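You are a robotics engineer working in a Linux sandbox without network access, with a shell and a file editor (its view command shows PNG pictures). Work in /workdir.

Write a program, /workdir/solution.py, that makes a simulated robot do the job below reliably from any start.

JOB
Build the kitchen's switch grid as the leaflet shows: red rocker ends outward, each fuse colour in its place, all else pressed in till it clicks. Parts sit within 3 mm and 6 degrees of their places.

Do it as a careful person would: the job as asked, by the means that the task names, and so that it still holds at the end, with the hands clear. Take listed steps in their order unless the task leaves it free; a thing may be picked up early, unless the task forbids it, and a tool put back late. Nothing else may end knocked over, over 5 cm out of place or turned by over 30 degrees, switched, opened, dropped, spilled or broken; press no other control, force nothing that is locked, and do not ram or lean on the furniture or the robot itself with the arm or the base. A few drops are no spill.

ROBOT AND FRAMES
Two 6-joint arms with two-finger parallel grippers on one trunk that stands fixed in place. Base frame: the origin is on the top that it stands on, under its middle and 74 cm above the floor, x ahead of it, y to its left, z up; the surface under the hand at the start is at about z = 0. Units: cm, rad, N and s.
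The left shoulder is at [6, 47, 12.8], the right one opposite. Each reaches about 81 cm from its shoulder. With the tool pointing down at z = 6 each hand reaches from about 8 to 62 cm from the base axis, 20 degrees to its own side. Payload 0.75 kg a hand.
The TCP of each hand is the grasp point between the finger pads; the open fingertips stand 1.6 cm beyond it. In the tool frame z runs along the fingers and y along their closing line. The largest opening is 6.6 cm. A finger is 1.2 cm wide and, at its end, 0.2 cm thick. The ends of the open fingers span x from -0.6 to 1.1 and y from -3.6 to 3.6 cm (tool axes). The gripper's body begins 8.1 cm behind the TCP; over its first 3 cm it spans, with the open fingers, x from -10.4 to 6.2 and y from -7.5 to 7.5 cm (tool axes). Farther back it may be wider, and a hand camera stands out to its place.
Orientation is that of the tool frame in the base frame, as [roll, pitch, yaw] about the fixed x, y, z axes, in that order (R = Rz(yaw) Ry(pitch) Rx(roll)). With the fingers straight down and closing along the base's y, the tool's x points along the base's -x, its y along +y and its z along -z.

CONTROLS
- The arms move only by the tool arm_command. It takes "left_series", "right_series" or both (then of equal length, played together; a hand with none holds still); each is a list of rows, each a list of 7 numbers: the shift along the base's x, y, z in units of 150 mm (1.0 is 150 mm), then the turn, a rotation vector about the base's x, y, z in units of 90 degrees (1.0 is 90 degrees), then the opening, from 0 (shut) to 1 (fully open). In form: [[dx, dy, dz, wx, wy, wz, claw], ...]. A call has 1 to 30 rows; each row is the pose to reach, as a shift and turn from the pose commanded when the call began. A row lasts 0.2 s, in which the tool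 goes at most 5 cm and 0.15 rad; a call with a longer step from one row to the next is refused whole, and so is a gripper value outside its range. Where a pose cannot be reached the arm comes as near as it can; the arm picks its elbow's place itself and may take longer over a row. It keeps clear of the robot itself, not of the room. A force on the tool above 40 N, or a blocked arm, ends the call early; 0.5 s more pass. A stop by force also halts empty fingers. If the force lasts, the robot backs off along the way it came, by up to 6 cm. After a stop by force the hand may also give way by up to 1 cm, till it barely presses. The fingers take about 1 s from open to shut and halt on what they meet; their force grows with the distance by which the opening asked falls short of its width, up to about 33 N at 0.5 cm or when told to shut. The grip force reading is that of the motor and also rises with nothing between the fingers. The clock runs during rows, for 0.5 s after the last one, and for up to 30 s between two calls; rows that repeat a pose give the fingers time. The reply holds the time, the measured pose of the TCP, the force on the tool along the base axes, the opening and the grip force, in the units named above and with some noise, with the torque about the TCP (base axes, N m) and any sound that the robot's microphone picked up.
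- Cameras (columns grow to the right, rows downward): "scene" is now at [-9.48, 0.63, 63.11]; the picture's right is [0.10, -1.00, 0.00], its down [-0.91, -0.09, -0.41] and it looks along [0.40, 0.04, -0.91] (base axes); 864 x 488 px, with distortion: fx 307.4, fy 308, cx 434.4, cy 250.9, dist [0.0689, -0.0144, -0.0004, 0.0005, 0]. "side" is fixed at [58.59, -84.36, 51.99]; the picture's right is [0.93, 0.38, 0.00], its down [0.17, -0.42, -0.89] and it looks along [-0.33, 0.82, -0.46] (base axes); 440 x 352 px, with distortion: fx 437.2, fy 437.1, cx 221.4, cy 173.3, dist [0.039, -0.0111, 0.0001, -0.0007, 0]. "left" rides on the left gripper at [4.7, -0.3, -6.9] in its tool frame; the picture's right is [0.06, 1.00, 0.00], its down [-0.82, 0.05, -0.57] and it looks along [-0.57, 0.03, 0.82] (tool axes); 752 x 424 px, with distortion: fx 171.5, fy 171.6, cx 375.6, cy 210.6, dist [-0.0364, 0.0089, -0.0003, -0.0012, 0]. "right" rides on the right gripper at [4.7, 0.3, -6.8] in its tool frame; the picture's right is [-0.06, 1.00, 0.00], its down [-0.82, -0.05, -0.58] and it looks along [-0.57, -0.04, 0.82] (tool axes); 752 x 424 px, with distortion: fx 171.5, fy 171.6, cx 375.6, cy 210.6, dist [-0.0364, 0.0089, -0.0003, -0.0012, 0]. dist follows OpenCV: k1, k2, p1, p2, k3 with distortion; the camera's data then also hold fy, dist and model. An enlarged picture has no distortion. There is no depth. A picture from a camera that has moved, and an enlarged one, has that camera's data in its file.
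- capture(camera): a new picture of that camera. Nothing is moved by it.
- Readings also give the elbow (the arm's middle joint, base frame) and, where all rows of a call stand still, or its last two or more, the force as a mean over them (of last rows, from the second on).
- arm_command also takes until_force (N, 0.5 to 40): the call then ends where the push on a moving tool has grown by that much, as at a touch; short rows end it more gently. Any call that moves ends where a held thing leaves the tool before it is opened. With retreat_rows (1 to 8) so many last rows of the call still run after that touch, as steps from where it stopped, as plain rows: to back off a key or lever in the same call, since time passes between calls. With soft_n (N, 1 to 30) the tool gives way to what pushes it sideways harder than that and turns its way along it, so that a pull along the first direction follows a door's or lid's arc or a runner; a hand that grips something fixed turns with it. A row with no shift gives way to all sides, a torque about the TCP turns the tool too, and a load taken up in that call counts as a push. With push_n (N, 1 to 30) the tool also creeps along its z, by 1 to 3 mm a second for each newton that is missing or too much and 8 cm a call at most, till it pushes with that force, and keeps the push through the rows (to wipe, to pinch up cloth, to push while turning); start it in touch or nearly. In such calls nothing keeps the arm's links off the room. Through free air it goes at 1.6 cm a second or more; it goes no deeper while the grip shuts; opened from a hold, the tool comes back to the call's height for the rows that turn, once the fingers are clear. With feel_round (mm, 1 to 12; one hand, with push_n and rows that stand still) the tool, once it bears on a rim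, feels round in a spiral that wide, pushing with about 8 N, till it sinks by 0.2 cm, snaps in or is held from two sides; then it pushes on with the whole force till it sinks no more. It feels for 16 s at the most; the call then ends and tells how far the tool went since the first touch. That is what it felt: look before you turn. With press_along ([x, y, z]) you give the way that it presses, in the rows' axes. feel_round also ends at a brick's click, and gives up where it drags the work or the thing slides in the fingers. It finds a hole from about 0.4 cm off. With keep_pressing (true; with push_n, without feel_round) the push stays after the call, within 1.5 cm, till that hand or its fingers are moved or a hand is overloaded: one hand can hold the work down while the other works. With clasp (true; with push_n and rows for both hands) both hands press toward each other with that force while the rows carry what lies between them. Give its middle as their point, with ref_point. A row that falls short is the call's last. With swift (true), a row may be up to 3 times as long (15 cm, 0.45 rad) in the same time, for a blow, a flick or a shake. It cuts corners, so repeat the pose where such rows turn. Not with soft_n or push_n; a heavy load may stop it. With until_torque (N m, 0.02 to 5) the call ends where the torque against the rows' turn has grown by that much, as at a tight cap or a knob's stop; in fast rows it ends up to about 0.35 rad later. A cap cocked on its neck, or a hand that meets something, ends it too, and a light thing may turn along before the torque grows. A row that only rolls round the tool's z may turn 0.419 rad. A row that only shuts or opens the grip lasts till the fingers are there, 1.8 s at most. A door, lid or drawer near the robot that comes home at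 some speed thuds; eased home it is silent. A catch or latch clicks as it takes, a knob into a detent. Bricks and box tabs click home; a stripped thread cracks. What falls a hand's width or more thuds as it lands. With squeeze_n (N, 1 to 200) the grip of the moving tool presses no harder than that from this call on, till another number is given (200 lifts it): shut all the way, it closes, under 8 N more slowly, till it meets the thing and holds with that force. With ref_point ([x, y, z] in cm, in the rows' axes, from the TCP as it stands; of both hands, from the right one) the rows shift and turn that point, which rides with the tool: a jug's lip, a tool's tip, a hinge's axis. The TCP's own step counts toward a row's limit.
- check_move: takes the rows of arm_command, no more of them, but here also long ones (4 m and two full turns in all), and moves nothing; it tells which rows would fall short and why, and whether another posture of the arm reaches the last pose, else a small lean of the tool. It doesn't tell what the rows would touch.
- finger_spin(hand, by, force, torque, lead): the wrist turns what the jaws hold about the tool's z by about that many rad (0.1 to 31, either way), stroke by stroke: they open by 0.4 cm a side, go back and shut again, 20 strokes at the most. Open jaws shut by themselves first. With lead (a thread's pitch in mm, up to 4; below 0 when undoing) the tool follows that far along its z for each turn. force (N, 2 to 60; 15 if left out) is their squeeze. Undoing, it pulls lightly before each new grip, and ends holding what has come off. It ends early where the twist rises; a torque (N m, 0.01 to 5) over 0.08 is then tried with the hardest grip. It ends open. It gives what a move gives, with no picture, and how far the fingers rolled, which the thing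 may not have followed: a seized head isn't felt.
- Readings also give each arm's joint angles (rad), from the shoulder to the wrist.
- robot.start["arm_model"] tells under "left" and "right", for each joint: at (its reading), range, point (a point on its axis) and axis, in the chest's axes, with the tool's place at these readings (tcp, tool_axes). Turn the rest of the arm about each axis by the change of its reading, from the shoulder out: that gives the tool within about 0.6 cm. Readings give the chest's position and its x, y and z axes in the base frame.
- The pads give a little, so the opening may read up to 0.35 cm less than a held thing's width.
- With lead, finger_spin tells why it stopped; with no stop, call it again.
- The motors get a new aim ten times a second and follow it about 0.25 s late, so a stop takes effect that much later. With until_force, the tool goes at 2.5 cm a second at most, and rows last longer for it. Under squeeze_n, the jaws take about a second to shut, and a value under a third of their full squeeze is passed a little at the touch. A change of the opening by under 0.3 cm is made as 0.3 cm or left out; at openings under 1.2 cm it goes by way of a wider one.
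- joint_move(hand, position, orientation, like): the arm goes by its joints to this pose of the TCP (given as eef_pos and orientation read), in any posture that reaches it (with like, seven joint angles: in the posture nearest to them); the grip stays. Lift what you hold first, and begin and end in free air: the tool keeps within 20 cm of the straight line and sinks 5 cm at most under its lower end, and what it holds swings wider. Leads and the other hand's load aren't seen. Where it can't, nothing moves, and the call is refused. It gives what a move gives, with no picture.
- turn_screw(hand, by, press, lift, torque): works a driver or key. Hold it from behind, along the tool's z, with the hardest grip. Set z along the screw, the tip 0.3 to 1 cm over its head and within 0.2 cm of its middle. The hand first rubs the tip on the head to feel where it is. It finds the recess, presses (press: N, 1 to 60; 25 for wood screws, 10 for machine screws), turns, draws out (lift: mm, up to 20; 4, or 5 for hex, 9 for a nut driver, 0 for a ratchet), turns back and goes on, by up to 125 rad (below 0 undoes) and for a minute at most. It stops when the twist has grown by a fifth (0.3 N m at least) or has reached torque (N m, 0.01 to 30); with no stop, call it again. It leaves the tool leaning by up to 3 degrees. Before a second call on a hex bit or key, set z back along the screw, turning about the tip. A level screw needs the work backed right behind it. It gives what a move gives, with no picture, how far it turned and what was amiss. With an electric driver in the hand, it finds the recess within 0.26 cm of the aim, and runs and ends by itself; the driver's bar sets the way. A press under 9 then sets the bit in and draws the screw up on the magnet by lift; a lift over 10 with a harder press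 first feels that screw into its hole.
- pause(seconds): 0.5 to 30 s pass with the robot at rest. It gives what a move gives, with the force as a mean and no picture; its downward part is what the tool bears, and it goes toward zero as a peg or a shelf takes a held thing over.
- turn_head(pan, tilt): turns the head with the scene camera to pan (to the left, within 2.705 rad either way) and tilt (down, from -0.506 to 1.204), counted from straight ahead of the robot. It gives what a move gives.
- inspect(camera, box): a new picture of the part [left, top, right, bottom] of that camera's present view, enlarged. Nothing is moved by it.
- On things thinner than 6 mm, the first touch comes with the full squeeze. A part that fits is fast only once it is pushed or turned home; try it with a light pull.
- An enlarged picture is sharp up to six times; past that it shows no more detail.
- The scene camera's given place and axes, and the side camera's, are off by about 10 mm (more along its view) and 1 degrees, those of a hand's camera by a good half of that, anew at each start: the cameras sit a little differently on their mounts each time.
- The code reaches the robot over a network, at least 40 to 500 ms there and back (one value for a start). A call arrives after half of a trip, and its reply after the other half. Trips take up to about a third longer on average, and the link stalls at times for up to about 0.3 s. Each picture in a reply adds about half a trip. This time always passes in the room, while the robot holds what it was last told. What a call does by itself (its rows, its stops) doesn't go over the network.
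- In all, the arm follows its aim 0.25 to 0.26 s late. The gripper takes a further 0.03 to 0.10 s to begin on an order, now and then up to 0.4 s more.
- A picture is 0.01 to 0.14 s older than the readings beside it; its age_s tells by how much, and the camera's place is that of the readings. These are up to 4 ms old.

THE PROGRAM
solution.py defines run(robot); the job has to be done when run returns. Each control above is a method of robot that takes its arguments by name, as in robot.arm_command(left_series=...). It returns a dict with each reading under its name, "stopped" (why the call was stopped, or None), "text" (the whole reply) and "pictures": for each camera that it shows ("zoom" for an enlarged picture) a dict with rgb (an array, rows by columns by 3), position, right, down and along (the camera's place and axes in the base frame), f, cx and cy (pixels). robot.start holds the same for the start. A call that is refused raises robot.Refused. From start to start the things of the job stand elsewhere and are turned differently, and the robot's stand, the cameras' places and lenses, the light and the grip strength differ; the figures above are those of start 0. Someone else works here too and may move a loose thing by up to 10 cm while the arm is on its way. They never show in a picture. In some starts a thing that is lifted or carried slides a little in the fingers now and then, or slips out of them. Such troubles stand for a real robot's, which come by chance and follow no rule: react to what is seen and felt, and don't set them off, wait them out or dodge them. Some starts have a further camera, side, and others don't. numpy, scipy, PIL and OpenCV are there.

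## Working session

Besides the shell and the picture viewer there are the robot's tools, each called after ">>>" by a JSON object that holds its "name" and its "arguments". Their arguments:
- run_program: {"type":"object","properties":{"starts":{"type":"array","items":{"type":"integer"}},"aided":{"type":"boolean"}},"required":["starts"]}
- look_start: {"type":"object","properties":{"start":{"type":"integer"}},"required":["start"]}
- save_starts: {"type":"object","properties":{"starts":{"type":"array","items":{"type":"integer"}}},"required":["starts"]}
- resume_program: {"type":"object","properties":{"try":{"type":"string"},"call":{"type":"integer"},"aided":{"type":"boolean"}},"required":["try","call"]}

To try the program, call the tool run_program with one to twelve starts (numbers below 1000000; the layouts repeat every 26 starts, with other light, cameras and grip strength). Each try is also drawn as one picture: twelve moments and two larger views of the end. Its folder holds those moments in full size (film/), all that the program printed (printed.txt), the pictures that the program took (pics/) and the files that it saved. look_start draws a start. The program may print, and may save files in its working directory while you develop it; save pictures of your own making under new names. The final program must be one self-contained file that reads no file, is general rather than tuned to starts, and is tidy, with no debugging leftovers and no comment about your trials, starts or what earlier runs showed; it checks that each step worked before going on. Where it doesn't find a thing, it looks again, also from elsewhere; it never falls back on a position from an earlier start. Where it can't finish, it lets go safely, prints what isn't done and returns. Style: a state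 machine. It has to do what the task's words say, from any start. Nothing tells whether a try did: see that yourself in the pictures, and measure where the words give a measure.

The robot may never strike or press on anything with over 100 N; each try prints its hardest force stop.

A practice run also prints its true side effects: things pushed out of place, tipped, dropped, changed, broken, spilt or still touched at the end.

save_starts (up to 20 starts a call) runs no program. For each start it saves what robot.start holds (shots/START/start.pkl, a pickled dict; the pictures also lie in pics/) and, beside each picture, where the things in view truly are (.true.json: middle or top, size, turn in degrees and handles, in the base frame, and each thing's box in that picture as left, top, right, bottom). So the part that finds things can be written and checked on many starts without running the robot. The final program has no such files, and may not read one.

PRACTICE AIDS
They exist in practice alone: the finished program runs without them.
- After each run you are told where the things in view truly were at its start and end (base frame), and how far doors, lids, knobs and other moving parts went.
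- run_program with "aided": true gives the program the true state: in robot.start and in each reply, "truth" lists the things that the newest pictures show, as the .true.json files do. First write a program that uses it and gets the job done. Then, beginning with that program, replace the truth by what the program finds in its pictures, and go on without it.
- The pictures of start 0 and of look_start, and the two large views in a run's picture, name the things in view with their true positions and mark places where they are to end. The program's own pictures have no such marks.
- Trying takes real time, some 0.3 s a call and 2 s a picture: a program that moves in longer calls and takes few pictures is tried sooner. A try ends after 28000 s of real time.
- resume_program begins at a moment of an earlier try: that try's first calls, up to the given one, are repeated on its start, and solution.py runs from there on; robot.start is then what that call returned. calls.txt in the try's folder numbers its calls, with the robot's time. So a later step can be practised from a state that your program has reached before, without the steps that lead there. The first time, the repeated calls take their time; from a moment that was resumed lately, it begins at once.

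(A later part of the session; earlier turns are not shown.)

```bash
cd /workdir; cat src/i_job.py
```

```text
# ---------------------------------------------------------------- the job

class Job:
    """A state machine: each state is a method that does one step, checks it and returns the next state."""

    def __init__(self, robot):
        self.robot = robot
        self.arms = [Arm(robot, hand) for hand in ('left', 'right')]
        self.world = World(robot, self.arms)
        self.plan = self.lost_at = None
        self.after_trouble, self.visits = self.begin, collections.Counter()

    def step(self, state):
        """Runs a state and returns the next one, or None where too many have passed without a part going home."""
        self.visits[state.__name__] += 1
        if sum(self.visits.values()) > 120 or self.visits[self.after_trouble.__name__] > 8:
            return None
        try:
            return state()
        except Exception as trouble:
            print(f'{state.__name__}: {trouble}')
            dev_trouble(trouble)  # dev
            return self.after_trouble

    # ------------------------------------------------------------ helpers

    @property
    def arm(self):
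        return self.plan.arm

    def tip_for(self, height=0.0):
        """The pose of the tips that has the held part this high over its goal."""
        return raised(self.plan.goal, height) @ inv(self.arm.held.T)

    def place_of_foot(self):
        """How far the held part's foot is from where it is to end."""
        foot = (0, 0, self.arm.held.shape.low[2])
        return apply(self.arm.tip @ self.arm.held.T, foot) - apply(self.plan.goal, foot)

    def travel(self, arm, goal, opening=None):
        for other in self.arms:
            if other is not arm:
                self.park(other)
        way = way_to(arm, self.world.relief(), goal)
        if opening is not None:
            arm.claw = min(opening / arm.FULL_OPENING, 1.0)
        arm.move(*way, pace=arm.FAST)

    def park(self, arm):
        rest = pointing_down(24, 45 * arm.side, 24)
        if gap(arm.tip, rest)[0] > 4:
            arm.move(*(way_to(arm, self.world.relief(), rest) if self.world.stands else [rest]), pace=arm.FAST)

    def look(self, arm, point, zoom=1.8):
        view = arm.look(apply(inv(arm.tip), point), zoom)
        self.world.orient(arm, view)
        return view

    def still_holds(self):
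        """Tells whether the part is between the fingers, and notes where it fell if not."""
        arm, held = self.arm, self.arm.held
        if arm.width < 0.6:
            arm.held, self.lost_at = None, arm.tip[:3, 3] * (1, 1, 0)
            if held.kind in World.LARGE:
                T = arm.tip @ held.T
                self.world.add(Thing(held.kind, level(*T[:2, 3], 2.5, heading(T))))
        return arm.held is not None

    def check_hold(self, view):
        """Measures how the part sits in the fingers, and tells whether that is as planned."""
        arm, held, grip = self.arm, self.arm.held, self.plan.grip
        if not self.still_holds():
            raise Trouble(f'the {held.kind} has slipped out')
        others = [arm.in_view()[0], *self.world.landmarks(), *self.world.loose]
        axes = np.kron(np.eye(2), arm.tip[:3, :3])
        give = axes @ np.diag(np.power((0.35, 0.1, 0.35, 0.05, 0.15, 0.05), -2.0)) @ axes.T
        best = Sighting(view, held.kind, arm.tip @ held.T, others, 0.4, give)
        if best.fit.support < 0.45 or gap(best.T, arm.tip @ held.T)[0] > 0.2 or grip.rough:
            slides = [*map(pose, (0.4 * EX, -0.4 * EX, 0.4 * EZ, -0.3 * EZ)), *(turn(EY, angle) for angle in (-0.4, -0.15, 0.15, 0.4))]
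            best = max([best, *(Sighting(view, held.kind, arm.tip @ T @ held.T, others, 0.4, give) for T in slides)], key=lambda s: s.score)
        if len(kin_of(held.kind)) > 1 and not held.sure:
            best = identified(view, best, others, Thing(held.kind, best.T))
        fit = Fit(view, [best], best.T, others, (3, 2, 2), give)
        print('    hold sup %.2f n %d q%.2f' % (fit.support, fit.count, best.quality), (offset(inv(arm.tip) @ fit.T, held.T) * (10, 10, 10, 57, 57, 57)).round(1))  # dev
        dev_picture(view, [(best.shape, fit.T), *self.world.landmarks()], others[:1], 'hold')  # dev
        seen = fit.support > 0.22
        if seen:
            arm.held = Thing(best.kind, inv(arm.tip) @ fit.T, held.sure or best.sure)
        distance, angle = gap(inv(arm.held.T), grip.T)
        if seen and arm.held.kind == held.kind and distance < 0.55 and angle < 0.2:
            return True
        self.plan.grip = Grip(inv(arm.held.T), grip.width, grip.opening - grip.width, 0, grip.seats and seen)
        return False

    def sight_seat(self, view):
        """Corrects the goal by the housing as this view shows it, and tells whether it does."""
        world, plan = self.world, self.plan
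        others = [*self.arm.in_view(), *world.loose]
        fit = Fit(view, [world.housing, *world.seated()], world.housing.T, others, (8, 5, 3, 2), (0.3, 0.3, 0.05, 0.004, 0.004, 0.02))
        print('    housing sup %.2f n %d' % (fit.support, fit.count), (offset(fit.T, world.housing.T) * (10, 10, 10, 57, 57, 57)).round(1))  # dev
        seen = fit.support > 0.22 and fit.count > 60
        if seen:
            plan.goal = plan.seat.nearest(fit.T, plan.goal)
            world.housing.T = level(*fit.T[:2, 3], 0, heading(fit.T))
        return seen

    def push(self, goal):
        """Pushes straight down at a pose of the tips, harder and harder, till something clicks."""
        arm, force, more = self.arm, 0.0, 7.0
        with contextlib.suppress(Trouble):
            while not arm.clicked and more > 1.5 and force < 36 and arm.tip[2, 3] > goal[2, 3] - 0.5:
                force += more
                arm.move(goal, force=-force * EZ, pace=arm.SLOW)
                more = min(7.0, (37 - np.linalg.norm(arm.force)) / 1.4)
                print('    push %d' % force, (offset(arm.tip, goal) * (10, 10, 10, 57, 57, 57)).round(1), arm.force, arm.width)  # dev

    def let_go(self, room=0.7):
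        arm = self.arm
        arm.held = None
        arm.move(arm.tip, arm.tip, min(arm.width + room, 6.6), raised(backed(arm.tip, 1.0), 2.2), touching=True)

    def lower(self):
        """Brings the held part down to its goal on the table, and leaves it there."""
        plan, arm = self.plan, self.arm
        arm.move(self.tip_for(0.6))
        arm.move(self.tip_for(), force=-1.5 * EZ, pace=arm.SLOW)
        print('    down', (offset(arm.tip, self.tip_for()) * (10, 10, 10, 57, 57, 57)).round(1), arm.force)  # dev
        T = arm.tip @ arm.held.T
        self.world.add(Thing(arm.held.kind, pose((*T[:2, 3], plan.goal[2, 3]), plan.goal[:3, :3]), arm.held.sure))
        self.let_go(plan.grip.opening - plan.grip.width + 0.3)

    def fill_seat(self):
        self.plan.seat.filled = True
        self.visits.clear()
        return self.choose

    # ------------------------------------------------------------ states: getting ready

    def begin(self):
        """Clears the view and maps the table; each new try is made with the head turned otherwise."""
        for arm in self.arms:
            self.park(arm)
        self.robot.turn_head(pan=0.08 * (self.visits['begin'] // 2) * (-1) ** self.visits['begin'], tilt=1.0)
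        self.world.map_table()
        self.world.map_surroundings()
        self.world.survey()
        self.after_trouble = self.calibrate
        return self.calibrate

    def calibrate(self):
        """Measures, from a few poses over the table, where each hand's camera and fingers truly are."""
        for arm in self.arms[::-1]:
            views, shift = [], 2.0 * (self.visits['calibrate'] - 1)
            for x, y, yaw, slant in ((26, 27, -0.3, 0), (24, 20, -1.8, 0.35), (24, 22, 0.7, -0.45), (21, 14, -0.6, 0)):
                self.travel(arm, pointing_down(x, (y + shift) * arm.side, 15, yaw * arm.side, slant), arm.FULL_OPENING)
                views.append(arm.look((0, 0, 4), 1.5))
            arm.find_fingers(views)
            oriented = 0
            for view in views:
                arm.calibration.travelled(1.5)
                oriented += self.world.orient(arm, view)
            if oriented < 2:
                raise Trouble(f'the {arm.hand} camera does not show the boards')
        self.after_trouble = self.recover
        return self.choose

    # ------------------------------------------------------------ states: fetching a part

    def choose(self):
        """Picks the part to go on with, and plans its way."""
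        if not self.world.open_seats():
            return None
        parts = self.world.candidates()
        if not parts:
            return self.search
        for daring in (0.0, 0.5, 1.0):
            self.plan = None
            for part in parts:
                if not self.plan or self.plan.cost > EASY:
                    self.plan = cheapest([self.plan, Planner(self.world, self.arms, part, daring).best()])
            if self.plan:
                return self.approach
        return self.look_closer

    def look_closer(self):
        """No part can be taken as it was seen from afar, so one is looked at from near."""
        parts = self.world.candidates()
        part = parts[self.visits['look_closer'] % len(parts)]
        arm, tip = easiest(self.arms, self.world.relief(), part.middle, 7, self.visits['look_closer'] + np.arange(3) / 2, 6.6)
        if arm:
            self.travel(arm, tip, 6.6)
            if not self.world.examine(self.look(arm, part.middle), part, arm.in_view()):
                self.world.misses.append(part.middle)
                raise Trouble(f'the {part.kind} is not where it was')
        return self.choose

    def approach(self):
        """Hovers over the part, takes a close look at it and adapts the plan to that."""
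        plan, arm, part, world = self.plan, self.arm, self.plan.part, self.world
        dev_plan(plan)  # dev
        self.travel(arm, backed(part.T @ plan.grip.T, HOVER), plan.grip.opening)
        kind, before = part.kind, part.T
        if not world.examine(self.look(arm, part.middle), part, arm.in_view()):
            world.misses.append(part.middle)
            part.sure = False
            if world.missed(part) != 2:
                raise Trouble(f'the {kind} is not where it was')
        distance, angle = gap(part.T, before)
        if part.kind == kind and distance < 0.35 and angle < 0.1:
            return self.grasp
        if all(seat.kind != part.kind for seat in world.open_seats()):
            return self.choose
        self.plan = Planner(world, self.arms, part).best(arm) or Planner(world, self.arms, part, 0.5).best(arm)
        if not self.plan:
            return self.choose
        goal = part.T @ self.plan.grip.T
        if not hovers_at(self.arm, goal):
            if self.visits['approach'] < 3 * (self.visits['grasp'] + 1):
                return self.approach
            self.travel(self.arm, backed(goal, HOVER), self.plan.grip.opening)
        dev_plan(self.plan)  # dev
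        return self.grasp

    def grasp(self):
        """Takes the part, and checks by the opening that it is held as meant."""
        plan, arm, part, grip = self.plan, self.arm, self.plan.part, self.plan.grip
        goal, width = part.T @ grip.T, None
        self.world.fumbles.append(goal)
        arm.move(grip.opening, backed(goal, HOVER - 0.8))
        arm.move(goal)
        print('    landed', (offset(inv(goal) @ arm.tip, np.eye(4)) * (10, 10, 10, 57, 57, 57)).round(1), arm.force)  # dev
        for _ in range(2):
            aside, across, deeper = apply(inv(goal), arm.tip[:3, 3])
            if deeper > -0.5 and max(abs(aside) / 0.25, abs(across) / 0.35, -deeper / 0.13, deeper / 0.3) > 1:
                arm.correct(goal)
                print('    again ', (offset(inv(goal) @ arm.tip, np.eye(4)) * (10, 10, 10, 57, 57, 57)).round(1), arm.force)  # dev
        if apply(inv(goal), arm.tip[:3, 3])[2] > -0.4:
            arm.move(0.0, hold=1)
            width = arm.width
            print('    width %.2f of %.2f' % (arm.width, grip.width), (offset(inv(goal) @ arm.tip, np.eye(4)) * (10, 10, 10, 57, 57, 57)).round(1))  # dev
        if width is None or not (0.7 if grip.rough else grip.width - 0.4) < width < grip.width + 0.3:
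            part.sure = False
            arm.move(grip.opening, backed(arm.tip, HOVER), touching=True)
            return self.choose
        self.world.fumbles.pop()
        self.world.remove(part)
        arm.held = Thing(part.kind, inv(grip.T), part.sure)
        arm.held.T = shifted(arm.held.T, offset(inv(arm.tip) @ part.T, arm.held.T)[:3] * (1, 0, 1))
        self.visits['replan'] = self.visits['line_up'] = 0
        return self.line_up if plan.seat else self.set_down

    def replan(self):
        """Finds a new way for the part that is in the hand; if there is none, it goes back where it was."""
        arm, grip, part = self.arm, self.plan.grip, Thing(self.arm.held.kind, self.plan.part.T)
        plans = (Planner(self.world, self.arms, part, daring).onward(arm, grip) for daring in (0.0, 0.5, 1.0))
        self.plan = next(filter(None, plans), Plan(0, arm, part, grip, part.T))
        dev_plan(self.plan)  # dev
        return self.line_up if self.plan.seat else self.set_down

    def set_down(self):
        """Puts the part on the table, to take it again in a better way."""
        self.travel(self.arm, self.tip_for(2.5))
        if not self.check_hold(self.look(self.arm, self.arm.tip[:3, 3], 1.6)) and self.visits['replan'] < 2:
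            return self.replan
        self.lower()
        return self.choose

    # ------------------------------------------------------------ states: putting a part in

    def line_up(self):
        """Brings the part to just over its seat, by sight."""
        plan, arm, seat = self.plan, self.arm, self.plan.seat
        if self.visits['line_up'] > 4:
            plan.grip = Grip(inv(arm.held.T), plan.grip.width, plan.grip.opening - plan.grip.width, 0, False)
            return self.replan
        large, low = seat.kind in World.LARGE, seat.depth + 0.35
        height = seat.depth + (RIM - FLOOR + 0.8 if seat.kind == 'grommet' else 1.7)
        hover = self.tip_for(height)
        if large:
            self.travel(arm, beside(arm, self.world.relief(), hover))
            if not self.sight_seat(self.look(arm, arm.tip[:3, 3], 1.0)):
                raise Trouble('the housing is not where it was')
            arm.move(self.tip_for(height))
        else:
            self.travel(arm, hover)
        for _ in range(5):
            view = self.look(arm, raised(plan.goal, seat.depth)[:3, 3], 1.3 if large or seat.kind == 'grommet' else 1.8)
            if not self.check_hold(view):
                return self.replan
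            if not self.sight_seat(view) and not large:
                raise Trouble('the housing is not where it was')
            print('    over', (offset(arm.tip @ arm.held.T, raised(plan.goal, height)) * (10, 10, 10, 57, 57, 57)).round(1))  # dev
            in_line = np.hypot(*self.place_of_foot()[:2]) < 0.3 and gap(arm.tip, self.tip_for())[1] < (0.02 if large else 0.04)
            if in_line and height == low:
                break
            height = low if in_line or not large else height
            arm.move(self.tip_for(height))
        return self.lay_plate if seat.kind == 'plate' else self.insert

    def insert(self):
        """Lowers the part into its seat; where it lands on the rim, it is lifted and aimed again."""
        arm, seat, bias = self.arm, self.plan.seat, np.zeros(3)
        arm.clicked = False
        for attempt in range(3):
            for force in (2.0, 7.0):
                arm.move(shifted(self.tip_for(seat.depth - 0.5), bias), force=-force * EZ, pace=arm.SLOW)
                miss = self.place_of_foot()
                print('    peck', attempt, force, (miss * 10 - (0, 0, 10 * seat.depth)).round(1), arm.force)  # dev
                if miss[2] < seat.depth - 0.3:
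                    return self.push_home
                if np.hypot(*miss[:2]) > 0.27:
                    break
            if attempt == 2:
                arm.feel_round(5, 8)
                print('    felt', (self.place_of_foot() * 10 - (0, 0, 10 * seat.depth)).round(1), arm.force)  # dev
                if self.place_of_foot()[2] < seat.depth - 0.3:
                    return self.push_home
            bias -= 0.6 * miss * (1, 1, 0)
            arm.move(shifted(self.tip_for(seat.depth + 0.35), bias))
        return self.line_up

    def push_home(self):
        """Pushes the part in with the fingers that hold it."""
        arm, seat = self.arm, self.plan.seat
        self.push(self.tip_for())
        height = self.place_of_foot()[2]
        if not -0.45 < height < seat.play and not (arm.clicked and height < 1.0):
            arm.move(raised(arm.tip, seat.depth + 0.6 - height), touching=True)
            return self.line_up
        self.let_go()
        return self.fill_seat() if arm.clicked else self.check_seat

    def lay_plate(self):
        """The fingers reach through the plate's windows, so it is only started on the bezels and then let fall."""
        arm, seat = self.arm, self.plan.seat
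        arm.clicked = False
        arm.move(self.tip_for(seat.depth - 0.3), force=-2.0 * EZ, pace=arm.SLOW)
        print('    peck', (self.place_of_foot() * 10 - (0, 0, 10 * seat.depth)).round(1), arm.force)  # dev
        for _ in range(2):  # dev
            view = self.look(arm, arm.tip[:3, 3], 1.3); self.check_hold(view); self.sight_seat(view)  # dev
            print('    plate', (offset(arm.tip @ arm.held.T, raised(self.plan.goal, seat.depth)) * (10, 10, 10, 57, 57, 57)).round(1), arm.force)  # dev
            if _ == 0: arm.feel_round(4, 9)  # dev
        self.let_go(0.5)
        return self.check_seat

    def check_seat(self):
        """Looks whether a part that has not clicked is in its seat."""
        plan, arm, seat = self.plan, self.arm, self.plan.seat
        view = arm.look(apply(inv(arm.tip), plan.goal[:3, 3]), 1.2 if seat.kind in World.LARGE else 1.8)
        others, spread = [*arm.in_view(), *self.world.landmarks()], (0.3, 0.3, 0.5, 0.05, 0.05, 0.05)
        part = max((Sighting(view, seat.kind, raised(plan.goal, height), others, 0.4, spread) for height in (0, 0.4, 0.8)), key=lambda s: s.score)
        step = offset(part.T, plan.goal)
        print('    seat sup %.2f q%.2f' % (part.fit.support, part.quality), (step * (10, 10, 10, 57, 57, 57)).round(1))  # dev
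        dev_picture(view, [part], others, 'seat')  # dev
        if part.fit.support < 0.2 or np.hypot(*step[:2]) > 0.4 or step[2] > seat.play or lean(part.T) > 0.1:
            self.world.add(Thing(seat.kind, part.T))
            return self.choose
        return self.press if self.visits['press'] < 2 else self.fill_seat()

    def press(self):
        """Presses the part home with the shut fingers."""
        plan, arm, kind = self.plan, self.arm, self.plan.seat.kind
        point = {'switch': (0, -1.45, BEZEL_TOP), 'holder': (0, 1.08, BEZEL_TOP)}.get(kind, (0, 0, SHAPES[kind].high[2]))
        _, goal = easiest([arm], self.world.relief(), apply(plan.goal, point), 0, heading(plan.goal) + np.array([0, np.pi]), 0.0)
        goal = pose(apply(plan.goal, point), (arm.tip if goal is None else goal)[:3, :3])
        goal = raised(goal, 0.5 * abs(goal[2, 0]))
        arm.move(0.0, raised(goal, 2.5))
        arm.settle(raised(goal, 1.1), 0.2)
        self.push(goal)
        arm.move(raised(arm.tip, 3.0), 4.0, touching=True)
        return self.fill_seat() if arm.clicked else self.check_seat

    # ------------------------------------------------------------ states: after trouble, and at the end

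    def recover(self):
        """Takes the hands out of the way and looks at everything again."""
        for arm in self.arms:
            if arm.tip[2, 3] < 12:
                arm.move(*([] if arm.held else [min(arm.width + 0.8, 6.6)]), raised(arm.tip, 3.5), touching=True)
            if arm.held:
                arm.move(0.0, hold=1)
                self.still_holds()
            self.park(arm)
        for thing in list(self.world.large.values()):
            if 'board' not in thing.kind and not self.world.follow(thing):
                print(f'the {thing.kind} is not to be seen')
        if any(arm.held for arm in self.arms):
            return self.replan
        self.world.survey()
        return self.choose

    def search(self):
        """Looks with the hands' cameras for parts that the scene camera does not show."""
        world, housing = self.world, self.world.housing.T[:3, 3]
        points = [housing, housing + (12, 0, 0), *((x, y, 0) for y in (18, -18, 36, -36, 0) for x in (40, 18))]
        for point in np.array(points if self.lost_at is None else [self.lost_at, *points], float):
            arm, tip = easiest(self.arms, world.relief(), point, 15, self.visits['search'] - 1 + np.array([0, 0.8, -0.8]), 6.6)
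            if arm:
                self.travel(arm, tip, 6.6)
                world.adopt(world.loose, world.parts_in(self.look(arm, point, 1.7), point[:2], (13, 13), arm.in_view(), True))
                if world.candidates():
                    return self.choose
        raise Trouble(f'no {world.open_seats()[0].kind} is to be found')

    def finish(self):
        """Puts back what is still in a hand, takes the hands away and tells what is not done."""
        for arm in self.arms:
                if arm.held:
                    self.plan.goal = self.plan.part.T
                    self.travel(arm, self.tip_for(2.5))
                    self.lower()
                self.park(arm)
        missing = [seat.kind for seat in self.world.seats(False)]
        print('not in place: ' + ', '.join(missing) if missing else 'the switch grid is built')


def run(robot):
    cv2.setNumThreads(1)
    job = Job(robot)
    state = job.begin
    while state:
        state = job.step(state)
    job.finish()
```

```bash
cd /workdir; cat dev/lib.py dev/full.py dev/build.py dev/head.txt; cat dev/dump.py dev/tr.py dev/sum.py
```

```text
"""loads src/*.py into one namespace for experiments"""
import gzip,glob,sys,os,json,pickle,time
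sys.path.insert(0,'/workdir/dev')
for _f in sorted(glob.glob(os.environ.get('SRC','/workdir/src')+'/*.py')):
    exec(compile(open(_f).read(),_f,'exec'),globals())
from mont import mont
def campose(p): return pose(p['position'],Rotation.from_matrix(np.array([p['right'],p['down'],p['along']]).T).as_matrix())
def toolpose(s,h): return pose(s[h+'_eef_pos'],Rotation.from_euler('xyz',s[h+'_orientation']).as_matrix())
def views(run,tags=None):
    d=pickle.load(open(f'/workdir/runs/{run}/log.pkl','rb')); out=[]
    cast={c:colour_cast(p['rgb']) for c,p in d['start']['pictures'].items()}
    for i,l in enumerate(d['log']):
        if l['name']=='inspect' and (tags is None or l['tag'] in tags):
            p=l['reply']['pictures']['zoom']; c=l['args']['camera']; v=View(p,campose(p),cast[c]); v.cam=c; v.tag=l['tag']; v.state=l['state']; v.n=i; v.read=v.T.copy(); out.append(v)
    return d['start'],out
def truth(n):
    out={}
    for f in glob.glob(f'/workdir/shots/{n}/pics/*.true.json'):
        for t in json.load(open(f))['things']: out[(t['name'],*t['centre'])]=t
    return list(out.values())
def draw(v,placed,others=(),scale=1,crop=None,im=None,col=(255,0,255)):
    if im is None: im=cv2.resize(v.rgb[:,:,::-1],None,fx=scale,fy=scale,interpolation=cv2.INTER_CUBIC)
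    if not placed: return im
    uv=(v.pixels(Outline(v,placed,others,5000).points)+0.5)*scale-0.5
    for u in uv: cv2.circle(im,tuple((u*16).astype(int).tolist()),10,col,-1,cv2.LINE_AA,4)
    if crop and len(uv): im=cv2.getRectSubPix(im,crop,tuple(((uv.min(0)+uv.max(0))/2).tolist()))
    return im
def bundle(build,par,vs,free,reaches=(5,3,3,2),prior=0.3):
    """vs: list of [view,T,extra]; build(par,extra)->Shape.  Views sharing the same list object for T share the pose."""
    par=dict(par); p0=dict(par); nf=len(free)
    keys=[]; [keys.append(id(x[1])) for x in vs if id(x[1]) not in keys]
    for reach in reaches:
        M=[]
        for v,Tb,ex in vs:
            T=Tb[0]; S=build(par,ex); o=Outline(v,[(S,T)],(),3000); found,across,worth=o.search(v,np.eye(4),reach); P=apply(inv(T),o.points)
            raw=lambda Sh: np.array([[s.corners[a],s.corners[b]] for s in Sh.solids for a,b,_,_ in s.edges])
            E=raw(S); L=E[:,1]-E[:,0]; t=(((P[:,None]-E[None,:,0])*L).sum(2)/(L*L).sum(1).clip(1e-9)).clip(0,1)
            e=np.linalg.norm(E[None,:,0]+t[...,None]*L-P[:,None],axis=2).argmin(1); t=t[np.arange(len(P)),e][:,None]; D=[]
            for k in free:
                q=dict(par); q[k]+=1e-3; dE=(raw(build(q,ex))-E)/1e-3; D.append(dE[e,0]*(1-t)+dE[e,1]*t)
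            planes=across@v.T[:3,:2].T-((found-v.centre)/v.f*across).sum(1)[:,None]*v.T[:3,2]
            M.append((P,np.array(D).reshape(nf,len(P),3),planes,worth))
        x=np.zeros(nf)
        for it in range(4):
            H=np.eye(nf+6*len(keys))*1e-3; b=np.zeros(len(H)); R=[]; done=set()
            for (v,Tb,ex),(P,D,planes,worth) in zip(vs,M):
                T=Tb[0]; j=keys.index(id(Tb)); W=apply(T,P+np.tensordot(x,D,1)); eye=v.T[:3,3]
                G=planes*(v.f/((W-eye)@v.T[:3,2]))[:,None]; r=-(G*(W-eye)).sum(1)
                J=np.c_[((D@T[:3,:3].T)*G).sum(2).T,G,np.cross(W-T[:3,3],G)]
                w=worth/(1+(r/max(0.6,reach/(1.2+it)))**2)**2
                ix=np.r_[:nf,nf+6*j:nf+6*j+6]; H[np.ix_(ix,ix)]+=J.T@(J*w[:,None]); b[ix]+=J.T@(w*r); R.append(float((worth*np.exp(-r*r/2)).mean()))
                if len(Tb)>1 and j not in done:
                    done.add(j); s=slice(nf+6*j,nf+6*j+6); I=np.diag(1/np.square(Tb[2])); H[s,s]+=I; b[s]+=I@offset(Tb[1],T)
            H[:nf,:nf]+=np.eye(nf)/prior**2; b[:nf]+=(np.array([p0[k]-par[k] for k in free])-x)/prior**2
            d=np.linalg.solve(H,b); x+=d[:nf]; done=set()
            for v,Tb,ex in vs:
                j=keys.index(id(Tb))
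                if j not in done: Tb[0]=nudged(Tb[0],d[nf+6*j:nf+6*j+6]); done.add(j)
        for k,dx in zip(free,x): par[k]+=dx
    sd=np.sqrt(np.diag(np.linalg.inv(H)))[:nf]
    print(' '.join(f'{k}={par[k]:.3f}({s:.3f})' for k,s in zip(free,sd)),'| sup',np.round(R,2)[:24])
    return par
np.set_printoptions(precision=3,suppress=True,linewidth=200)
class Logged:
    """wraps the robot and keeps calls and replies (without the pixels)"""
    def __init__(s,robot): s._r=robot; s.start=robot.start; s.Refused=robot.Refused; s.log=[]; s.t=robot.start.get('time_s',0)
    def __getattr__(s,name):
        def call(**k):
            r=getattr(s._r,name)(**k); q=dict(r); s.t=r.get('time_s',s.t)
            if r.get('pictures'): q['pictures']={c:{**p,'rgb':cv2.imencode('.png',p['rgb'],[cv2.IMWRITE_PNG_COMPRESSION,1])[1]} for c,p in r['pictures'].items()}
            s.log.append(dict(name=name,args=k,reply=q)); return r
        return call
    def save(s): pickle.dump(dict(start=s.start,log=s.log),open('log.pkl','wb'))
class End(BaseException): pass
class Replay:
    class Refused(Exception): pass
    def __init__(s,run):
        d=pickle.load(open(f'/workdir/runs/{run}/log.pkl','rb')); s.start=d['start']; s.log=d['log']; s.i=0; s.t=0
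    def __getattr__(s,name):
        def call(**k):
            if s.i>=len(s.log): raise End('log ends')
            l=s.log[s.i]
            if l['name']!=name: raise End(f'call {s.i}: {name} but log has {l["name"]}')
            s.i+=1; r=dict(l['reply']); s.t=r.get('time_s',s.t)
            if r.get('pictures'): r['pictures']={c:{**p,'rgb':cv2.imdecode(p['rgb'],1)} for c,p in r['pictures'].items()}
            return r
        return call
DEV=dict(n=0,robot=None,pics=True)
def dev_picture(view,placed,others,tag):
    if DEV['pics']:
        DEV['n']+=1; cv2.imwrite('d%03d_%s.jpg'%(getattr(DEV['robot'],'count',DEV['n']),tag),draw(view,placed,others))
def dev_plan(p):
    tip=p.part.T@p.grip.T; end=p.goal@p.grip.T; a=lambda T:np.degrees(np.arccos(min(1,-T[2,2])))*np.sign(-T[2,0]+1e-9)
    print('  PLAN',p.arm.hand,p.part.kind,p.part.middle.round(1),'tilt %d'%np.degrees(lean(p.part.T)),'w%.1f slant %d -> %d'%(p.grip.width,a(tip),a(end)),'seat' if p.seat else 'spot',p.goal[:3,3].round(1),'cost %.1f'%p.cost)
Logged.count=property(lambda s:len(s.log)+s.__dict__.get('base',0))
def checkpoint(job,state,robot):
    hs=[job,job.world,*job.arms]
    for h in hs: h.robot=None
    with gzip.open('ck%03d.pkl'%robot.count,'wb',1) as f: pickle.dump((job,state.__name__),f)
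    for h in hs: h.robot=robot
def restore(path,robot):
    job,name=pickle.load((gzip.open if open(path,'rb').read(2)==b'\x1f\x8b' else open)(path,'rb'))
    for h in [job,job.world,*job.arms]: h.robot=robot
    if job.plan and hasattr(job.plan.grip,'T'):
        same=[g for g in grips_for(job.plan.part.kind) if np.allclose(g.T,job.plan.grip.T)]
        if same: job.plan.grip=same[0]
    return job,getattr(job,name)
NAME={'switch module':'switch','fuse holder':'holder','cable grommet':'grommet','fuse carrier':'fuse'}
class Pics:
    def __init__(s,pics): s.pics=list(pics)
    def inspect(s,**k): return {'pictures':{'zoom':s.pics.pop(0)}}
def cached(n):
    d=pickle.load(open(f'/workdir/dev/cache/{n:02d}.pkl','rb')); w=d['job'].world; w.barred=w.barred.astype(np.float32); w.backdrop=w.backdrop.astype(np.float32)
    w.misses,w.fumbles,w.loose=[],[],[]; w.stands=[(STAND,raised(w.large[k].T,-w.LARGE[k][0])) for k in ('frame','plate')]
    for t in w.large.values(): t.sure=False
    w.robot=Pics(d['pics']); tr=d['truth']; sh=w.housing.middle-[t['centre'] for t in tr if 'housing' in t['name']][0]; sh[2]=0
    order=iter(['brown','red','brown','black']); out=[]
    for t in tr:
        if t['name'] in NAME:
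            k=NAME[t['name']]; out.append(dict(t,kind=k if k!='fuse' else next(order)+' fuse',c=t['centre']+sh))
    return d['job'],[View(p,w.camera,w.cast) for p in d['pics']],out

def dev_trouble(e):
    import traceback
    print('TROUBLE',type(e).__name__)
    if not isinstance(e,Trouble): traceback.print_exc(file=sys.stdout); DEV['bugs']=DEV.get('bugs',0)+1
def dev_run(robot,job=None,state=None,until=lambda job,state:False,tmax=1500,every=('choose','line_up','lay_plate','recover')):
    cv2.setNumThreads(1); t0=robot.t
    try:
        if job is None: job=Job(robot); state=job.begin
        while state and robot.t-t0<tmax and DEV.get('bugs',0)<4 and not until(job,state):
            print(f'[{robot.count} {robot.t:.0f}s cpu{time.process_time():.0f}] {state.__name__}')
            if state.__name__ in every: checkpoint(job,state,robot)
            state=job.step(state)
        if not state: job.finish()
    finally: robot.save(); print(' \n'*900)
    return job
import sys; sys.path.insert(0,'/workdir/dev')
from lib import *
def run(robot):
    robot=DEV['robot']=Logged(robot); dev_run(robot)
# concatenates src/*.py without the dev lines
import glob,sys
text=''.join(open(f).read() for f in sorted(glob.glob('/workdir/src/*.py')))
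text='\n'.join(l for l in text.split('\n') if not l.endswith('# dev'))
head=open('/workdir/dev/head.txt').read()
open(sys.argv[1] if len(sys.argv)>1 else '/workdir/solution.py','w').write(head+text)
"""Builds the switch grid: grommets, frame, switches, fuse holders, fuse carriers and cover plate, in this order.

Everything is found by fitting its shape to pictures. A planner picks arm and grip, and stands a part up on the
table first where it cannot be put in as it lies. The state machine is the class Job, at the end of the file."""

# replays a run (SRC = its code) and keeps the inputs of the vision steps
import sys; sys.path.insert(0,'/workdir/dev')
import lib,copy,io,contextlib
from lib import *
run=sys.argv[1]; DEV['pics']=False
rp=Replay(run); out=[]
job=Job(rp); state=job.begin
last={}
ol=Arm.look
def look(arm,*a,**k):
    v=ol(arm,*a,**k); last['view']=v; last['call']=rp.i-1; return v
Arm.look=look
def snap(tag,arm,**k):
    w=job.world; v=last['view']; l=rp.log[last['call']]['reply']
    out.append(dict(tag=tag,run=run,call=last['call'],pic={**l['pictures']['zoom']},cast=arm.cast,T=v.T.copy(),tip=arm.tip,width=arm.width,truth=l.get('truth'),
        held=copy.copy(arm.held) and Thing(arm.held.kind,arm.held.T.copy(),arm.held.sure),large={k:Thing(t.kind,t.T.copy()) for k,t in w.large.items()},seated=w.seated(),
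        loose=[Thing(t.kind,t.T.copy(),t.sure) for t in w.loose],goal=job.plan.goal.copy(),seat=copy.copy(job.plan.seat),grip=copy.copy(job.plan.grip),pick=last.get('pick'),held0=last.get('held0'),**k))
def wrap(cls,name,pre):
    f=getattr(cls,name)
    def g(s,*a,**k):
        pre(s,*a,**k); return f(s,*a,**k)
    g.__name__=name; setattr(cls,name,g)
wrap(Job,'check_hold',lambda s,view:snap('hold',s.arm))
wrap(Job,'sight_seat',lambda s,view:snap('sight',s.arm))
wrap(World,'examine',lambda s,view,part,hand:job.plan and snap('examine',job.arm,part=Thing(part.kind,part.T.copy(),part.sure)))
f0=Job.check_seat
def check_seat(s):
    w=s.world; loose=list(w.loose); large=dict(w.large); r=f0(s); a,b=w.loose,w.large; w.loose,w.large=loose,large; snap('seat',s.arm); w.loose,w.large=a,b; return r
Job.check_seat=check_seat
g0=Job.grasp
def grasp(s):
    r=g0(s)
    if s.arm.held: last['pick']=rp.i; last['held0']=s.arm.held.T.copy()
    return r
Job.grasp=grasp
cv2.setNumThreads(1)
try:
    with contextlib.redirect_stdout(io.StringIO()):
        while state: state=job.step(state)
except End as e: print(run,e)
pickle.dump(out,open(f'dev/bench/{run}.pkl','wb')); print(run,rp.i,len(rp.log),collections.Counter(o['tag'] for o in out))
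# per call: tool pose, force, width and the truth of the things that moved;  tr.py run first last
import sys,pickle,re,numpy as np
from scipy.spatial.transform import Rotation
run,a,b=sys.argv[1],int(sys.argv[2]),int(sys.argv[3])
d=pickle.load(open(f'/workdir/runs/{run}/log.pkl','rb')); log=d['log']
P=open(f'/workdir/runs/{run}/printed.txt').read().split('\n')
marks={}
for l in P:
    m=re.match(r'\[(\d+) (\d+)s cpu\d+\] (\w+)',l)
    if m: marks.setdefault(int(m[1]),[]).append(m[3])
base=min(marks) if marks else 0
seen=[]
key=lambda t:(t['name'],tuple(t['centre']),t['tilt'],t['yaw'])
known=set()
for i,l in enumerate(log):
    i+=base; r=l['reply']; tr=r.get('truth') or []
    new=[t for t in tr if key(t) not in known]; known|={key(t) for t in tr}
    if not a<=i<=b: continue
    s='%d %s '%(i,'/'.join(marks.get(i,[])))
    if l['name']=='arm_command':
        h='left' if 'left_series' in l['args'] else 'right'
        R=Rotation.from_euler('xyz',r[h+'_orientation']).as_matrix()
        s+='%s n%d %s slant %d F%s w%.2f g%.0f %s %s'%(h[0],len(l['args'][h+'_series']),np.round(r[h+'_eef_pos'],2).tolist(),np.degrees(np.arccos(-R[2,2])),np.round(r[h+'_ft_force']).astype(int).tolist(),r[h+'_grip_width'],r[h+'_gripper_force'],r.get('heard') or '',(r['stopped'] or '')[:70])
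    else: s+=l['name']
    for t in new: s+='  | %s %s y%d t%d'%(t['name'].split()[-1],t['centre'],t['yaw'],t['tilt'])
    print(s)
# one line per state sequence + troubles
import sys,re
for run in sys.argv[1:]:
    L=open(f'/workdir/runs/{run}/printed.txt').read().split('\n'); print('==',run); line=''
    for i,l in enumerate(L):
        m=re.match(r'\[(\d+) (\d+)s cpu\d+\] (\w+)',l)
        if m:
            s=m[3]
            if s=='choose': print(line); line=f'{m[1]} {m[2]}s'
            else: line+=' '+dict(approach='A',grasp='G',line_up='L',insert='I',push_home='P',set_down='D',recover='REC').get(s,s)
        elif l.startswith('  PLAN'): w=l.split(); line+='('+w[1][0]+' '+w[2]+' t'+re.search(r'tilt (\d+)',l)[1]+' '+re.search(r'(w\S+) slant (\S+) -> (\S+)',l).expand(r'\1 \2>\3')+')'
        elif l.startswith('    peck') and ' 2.0 ' in l: line+='.'
        elif l.startswith('    felt'): line+='f'
        elif 'heard: snap' in l: line+='*'
        elif l.startswith('TROUBLE'): line+=' <'+L[i-1][:60]+'>'
        elif l.startswith('    width'):
            w=l.split()
            if not -0.4<float(w[1])-float(w[3])<0.3: line+='w'+w[1]
    print(line)
```

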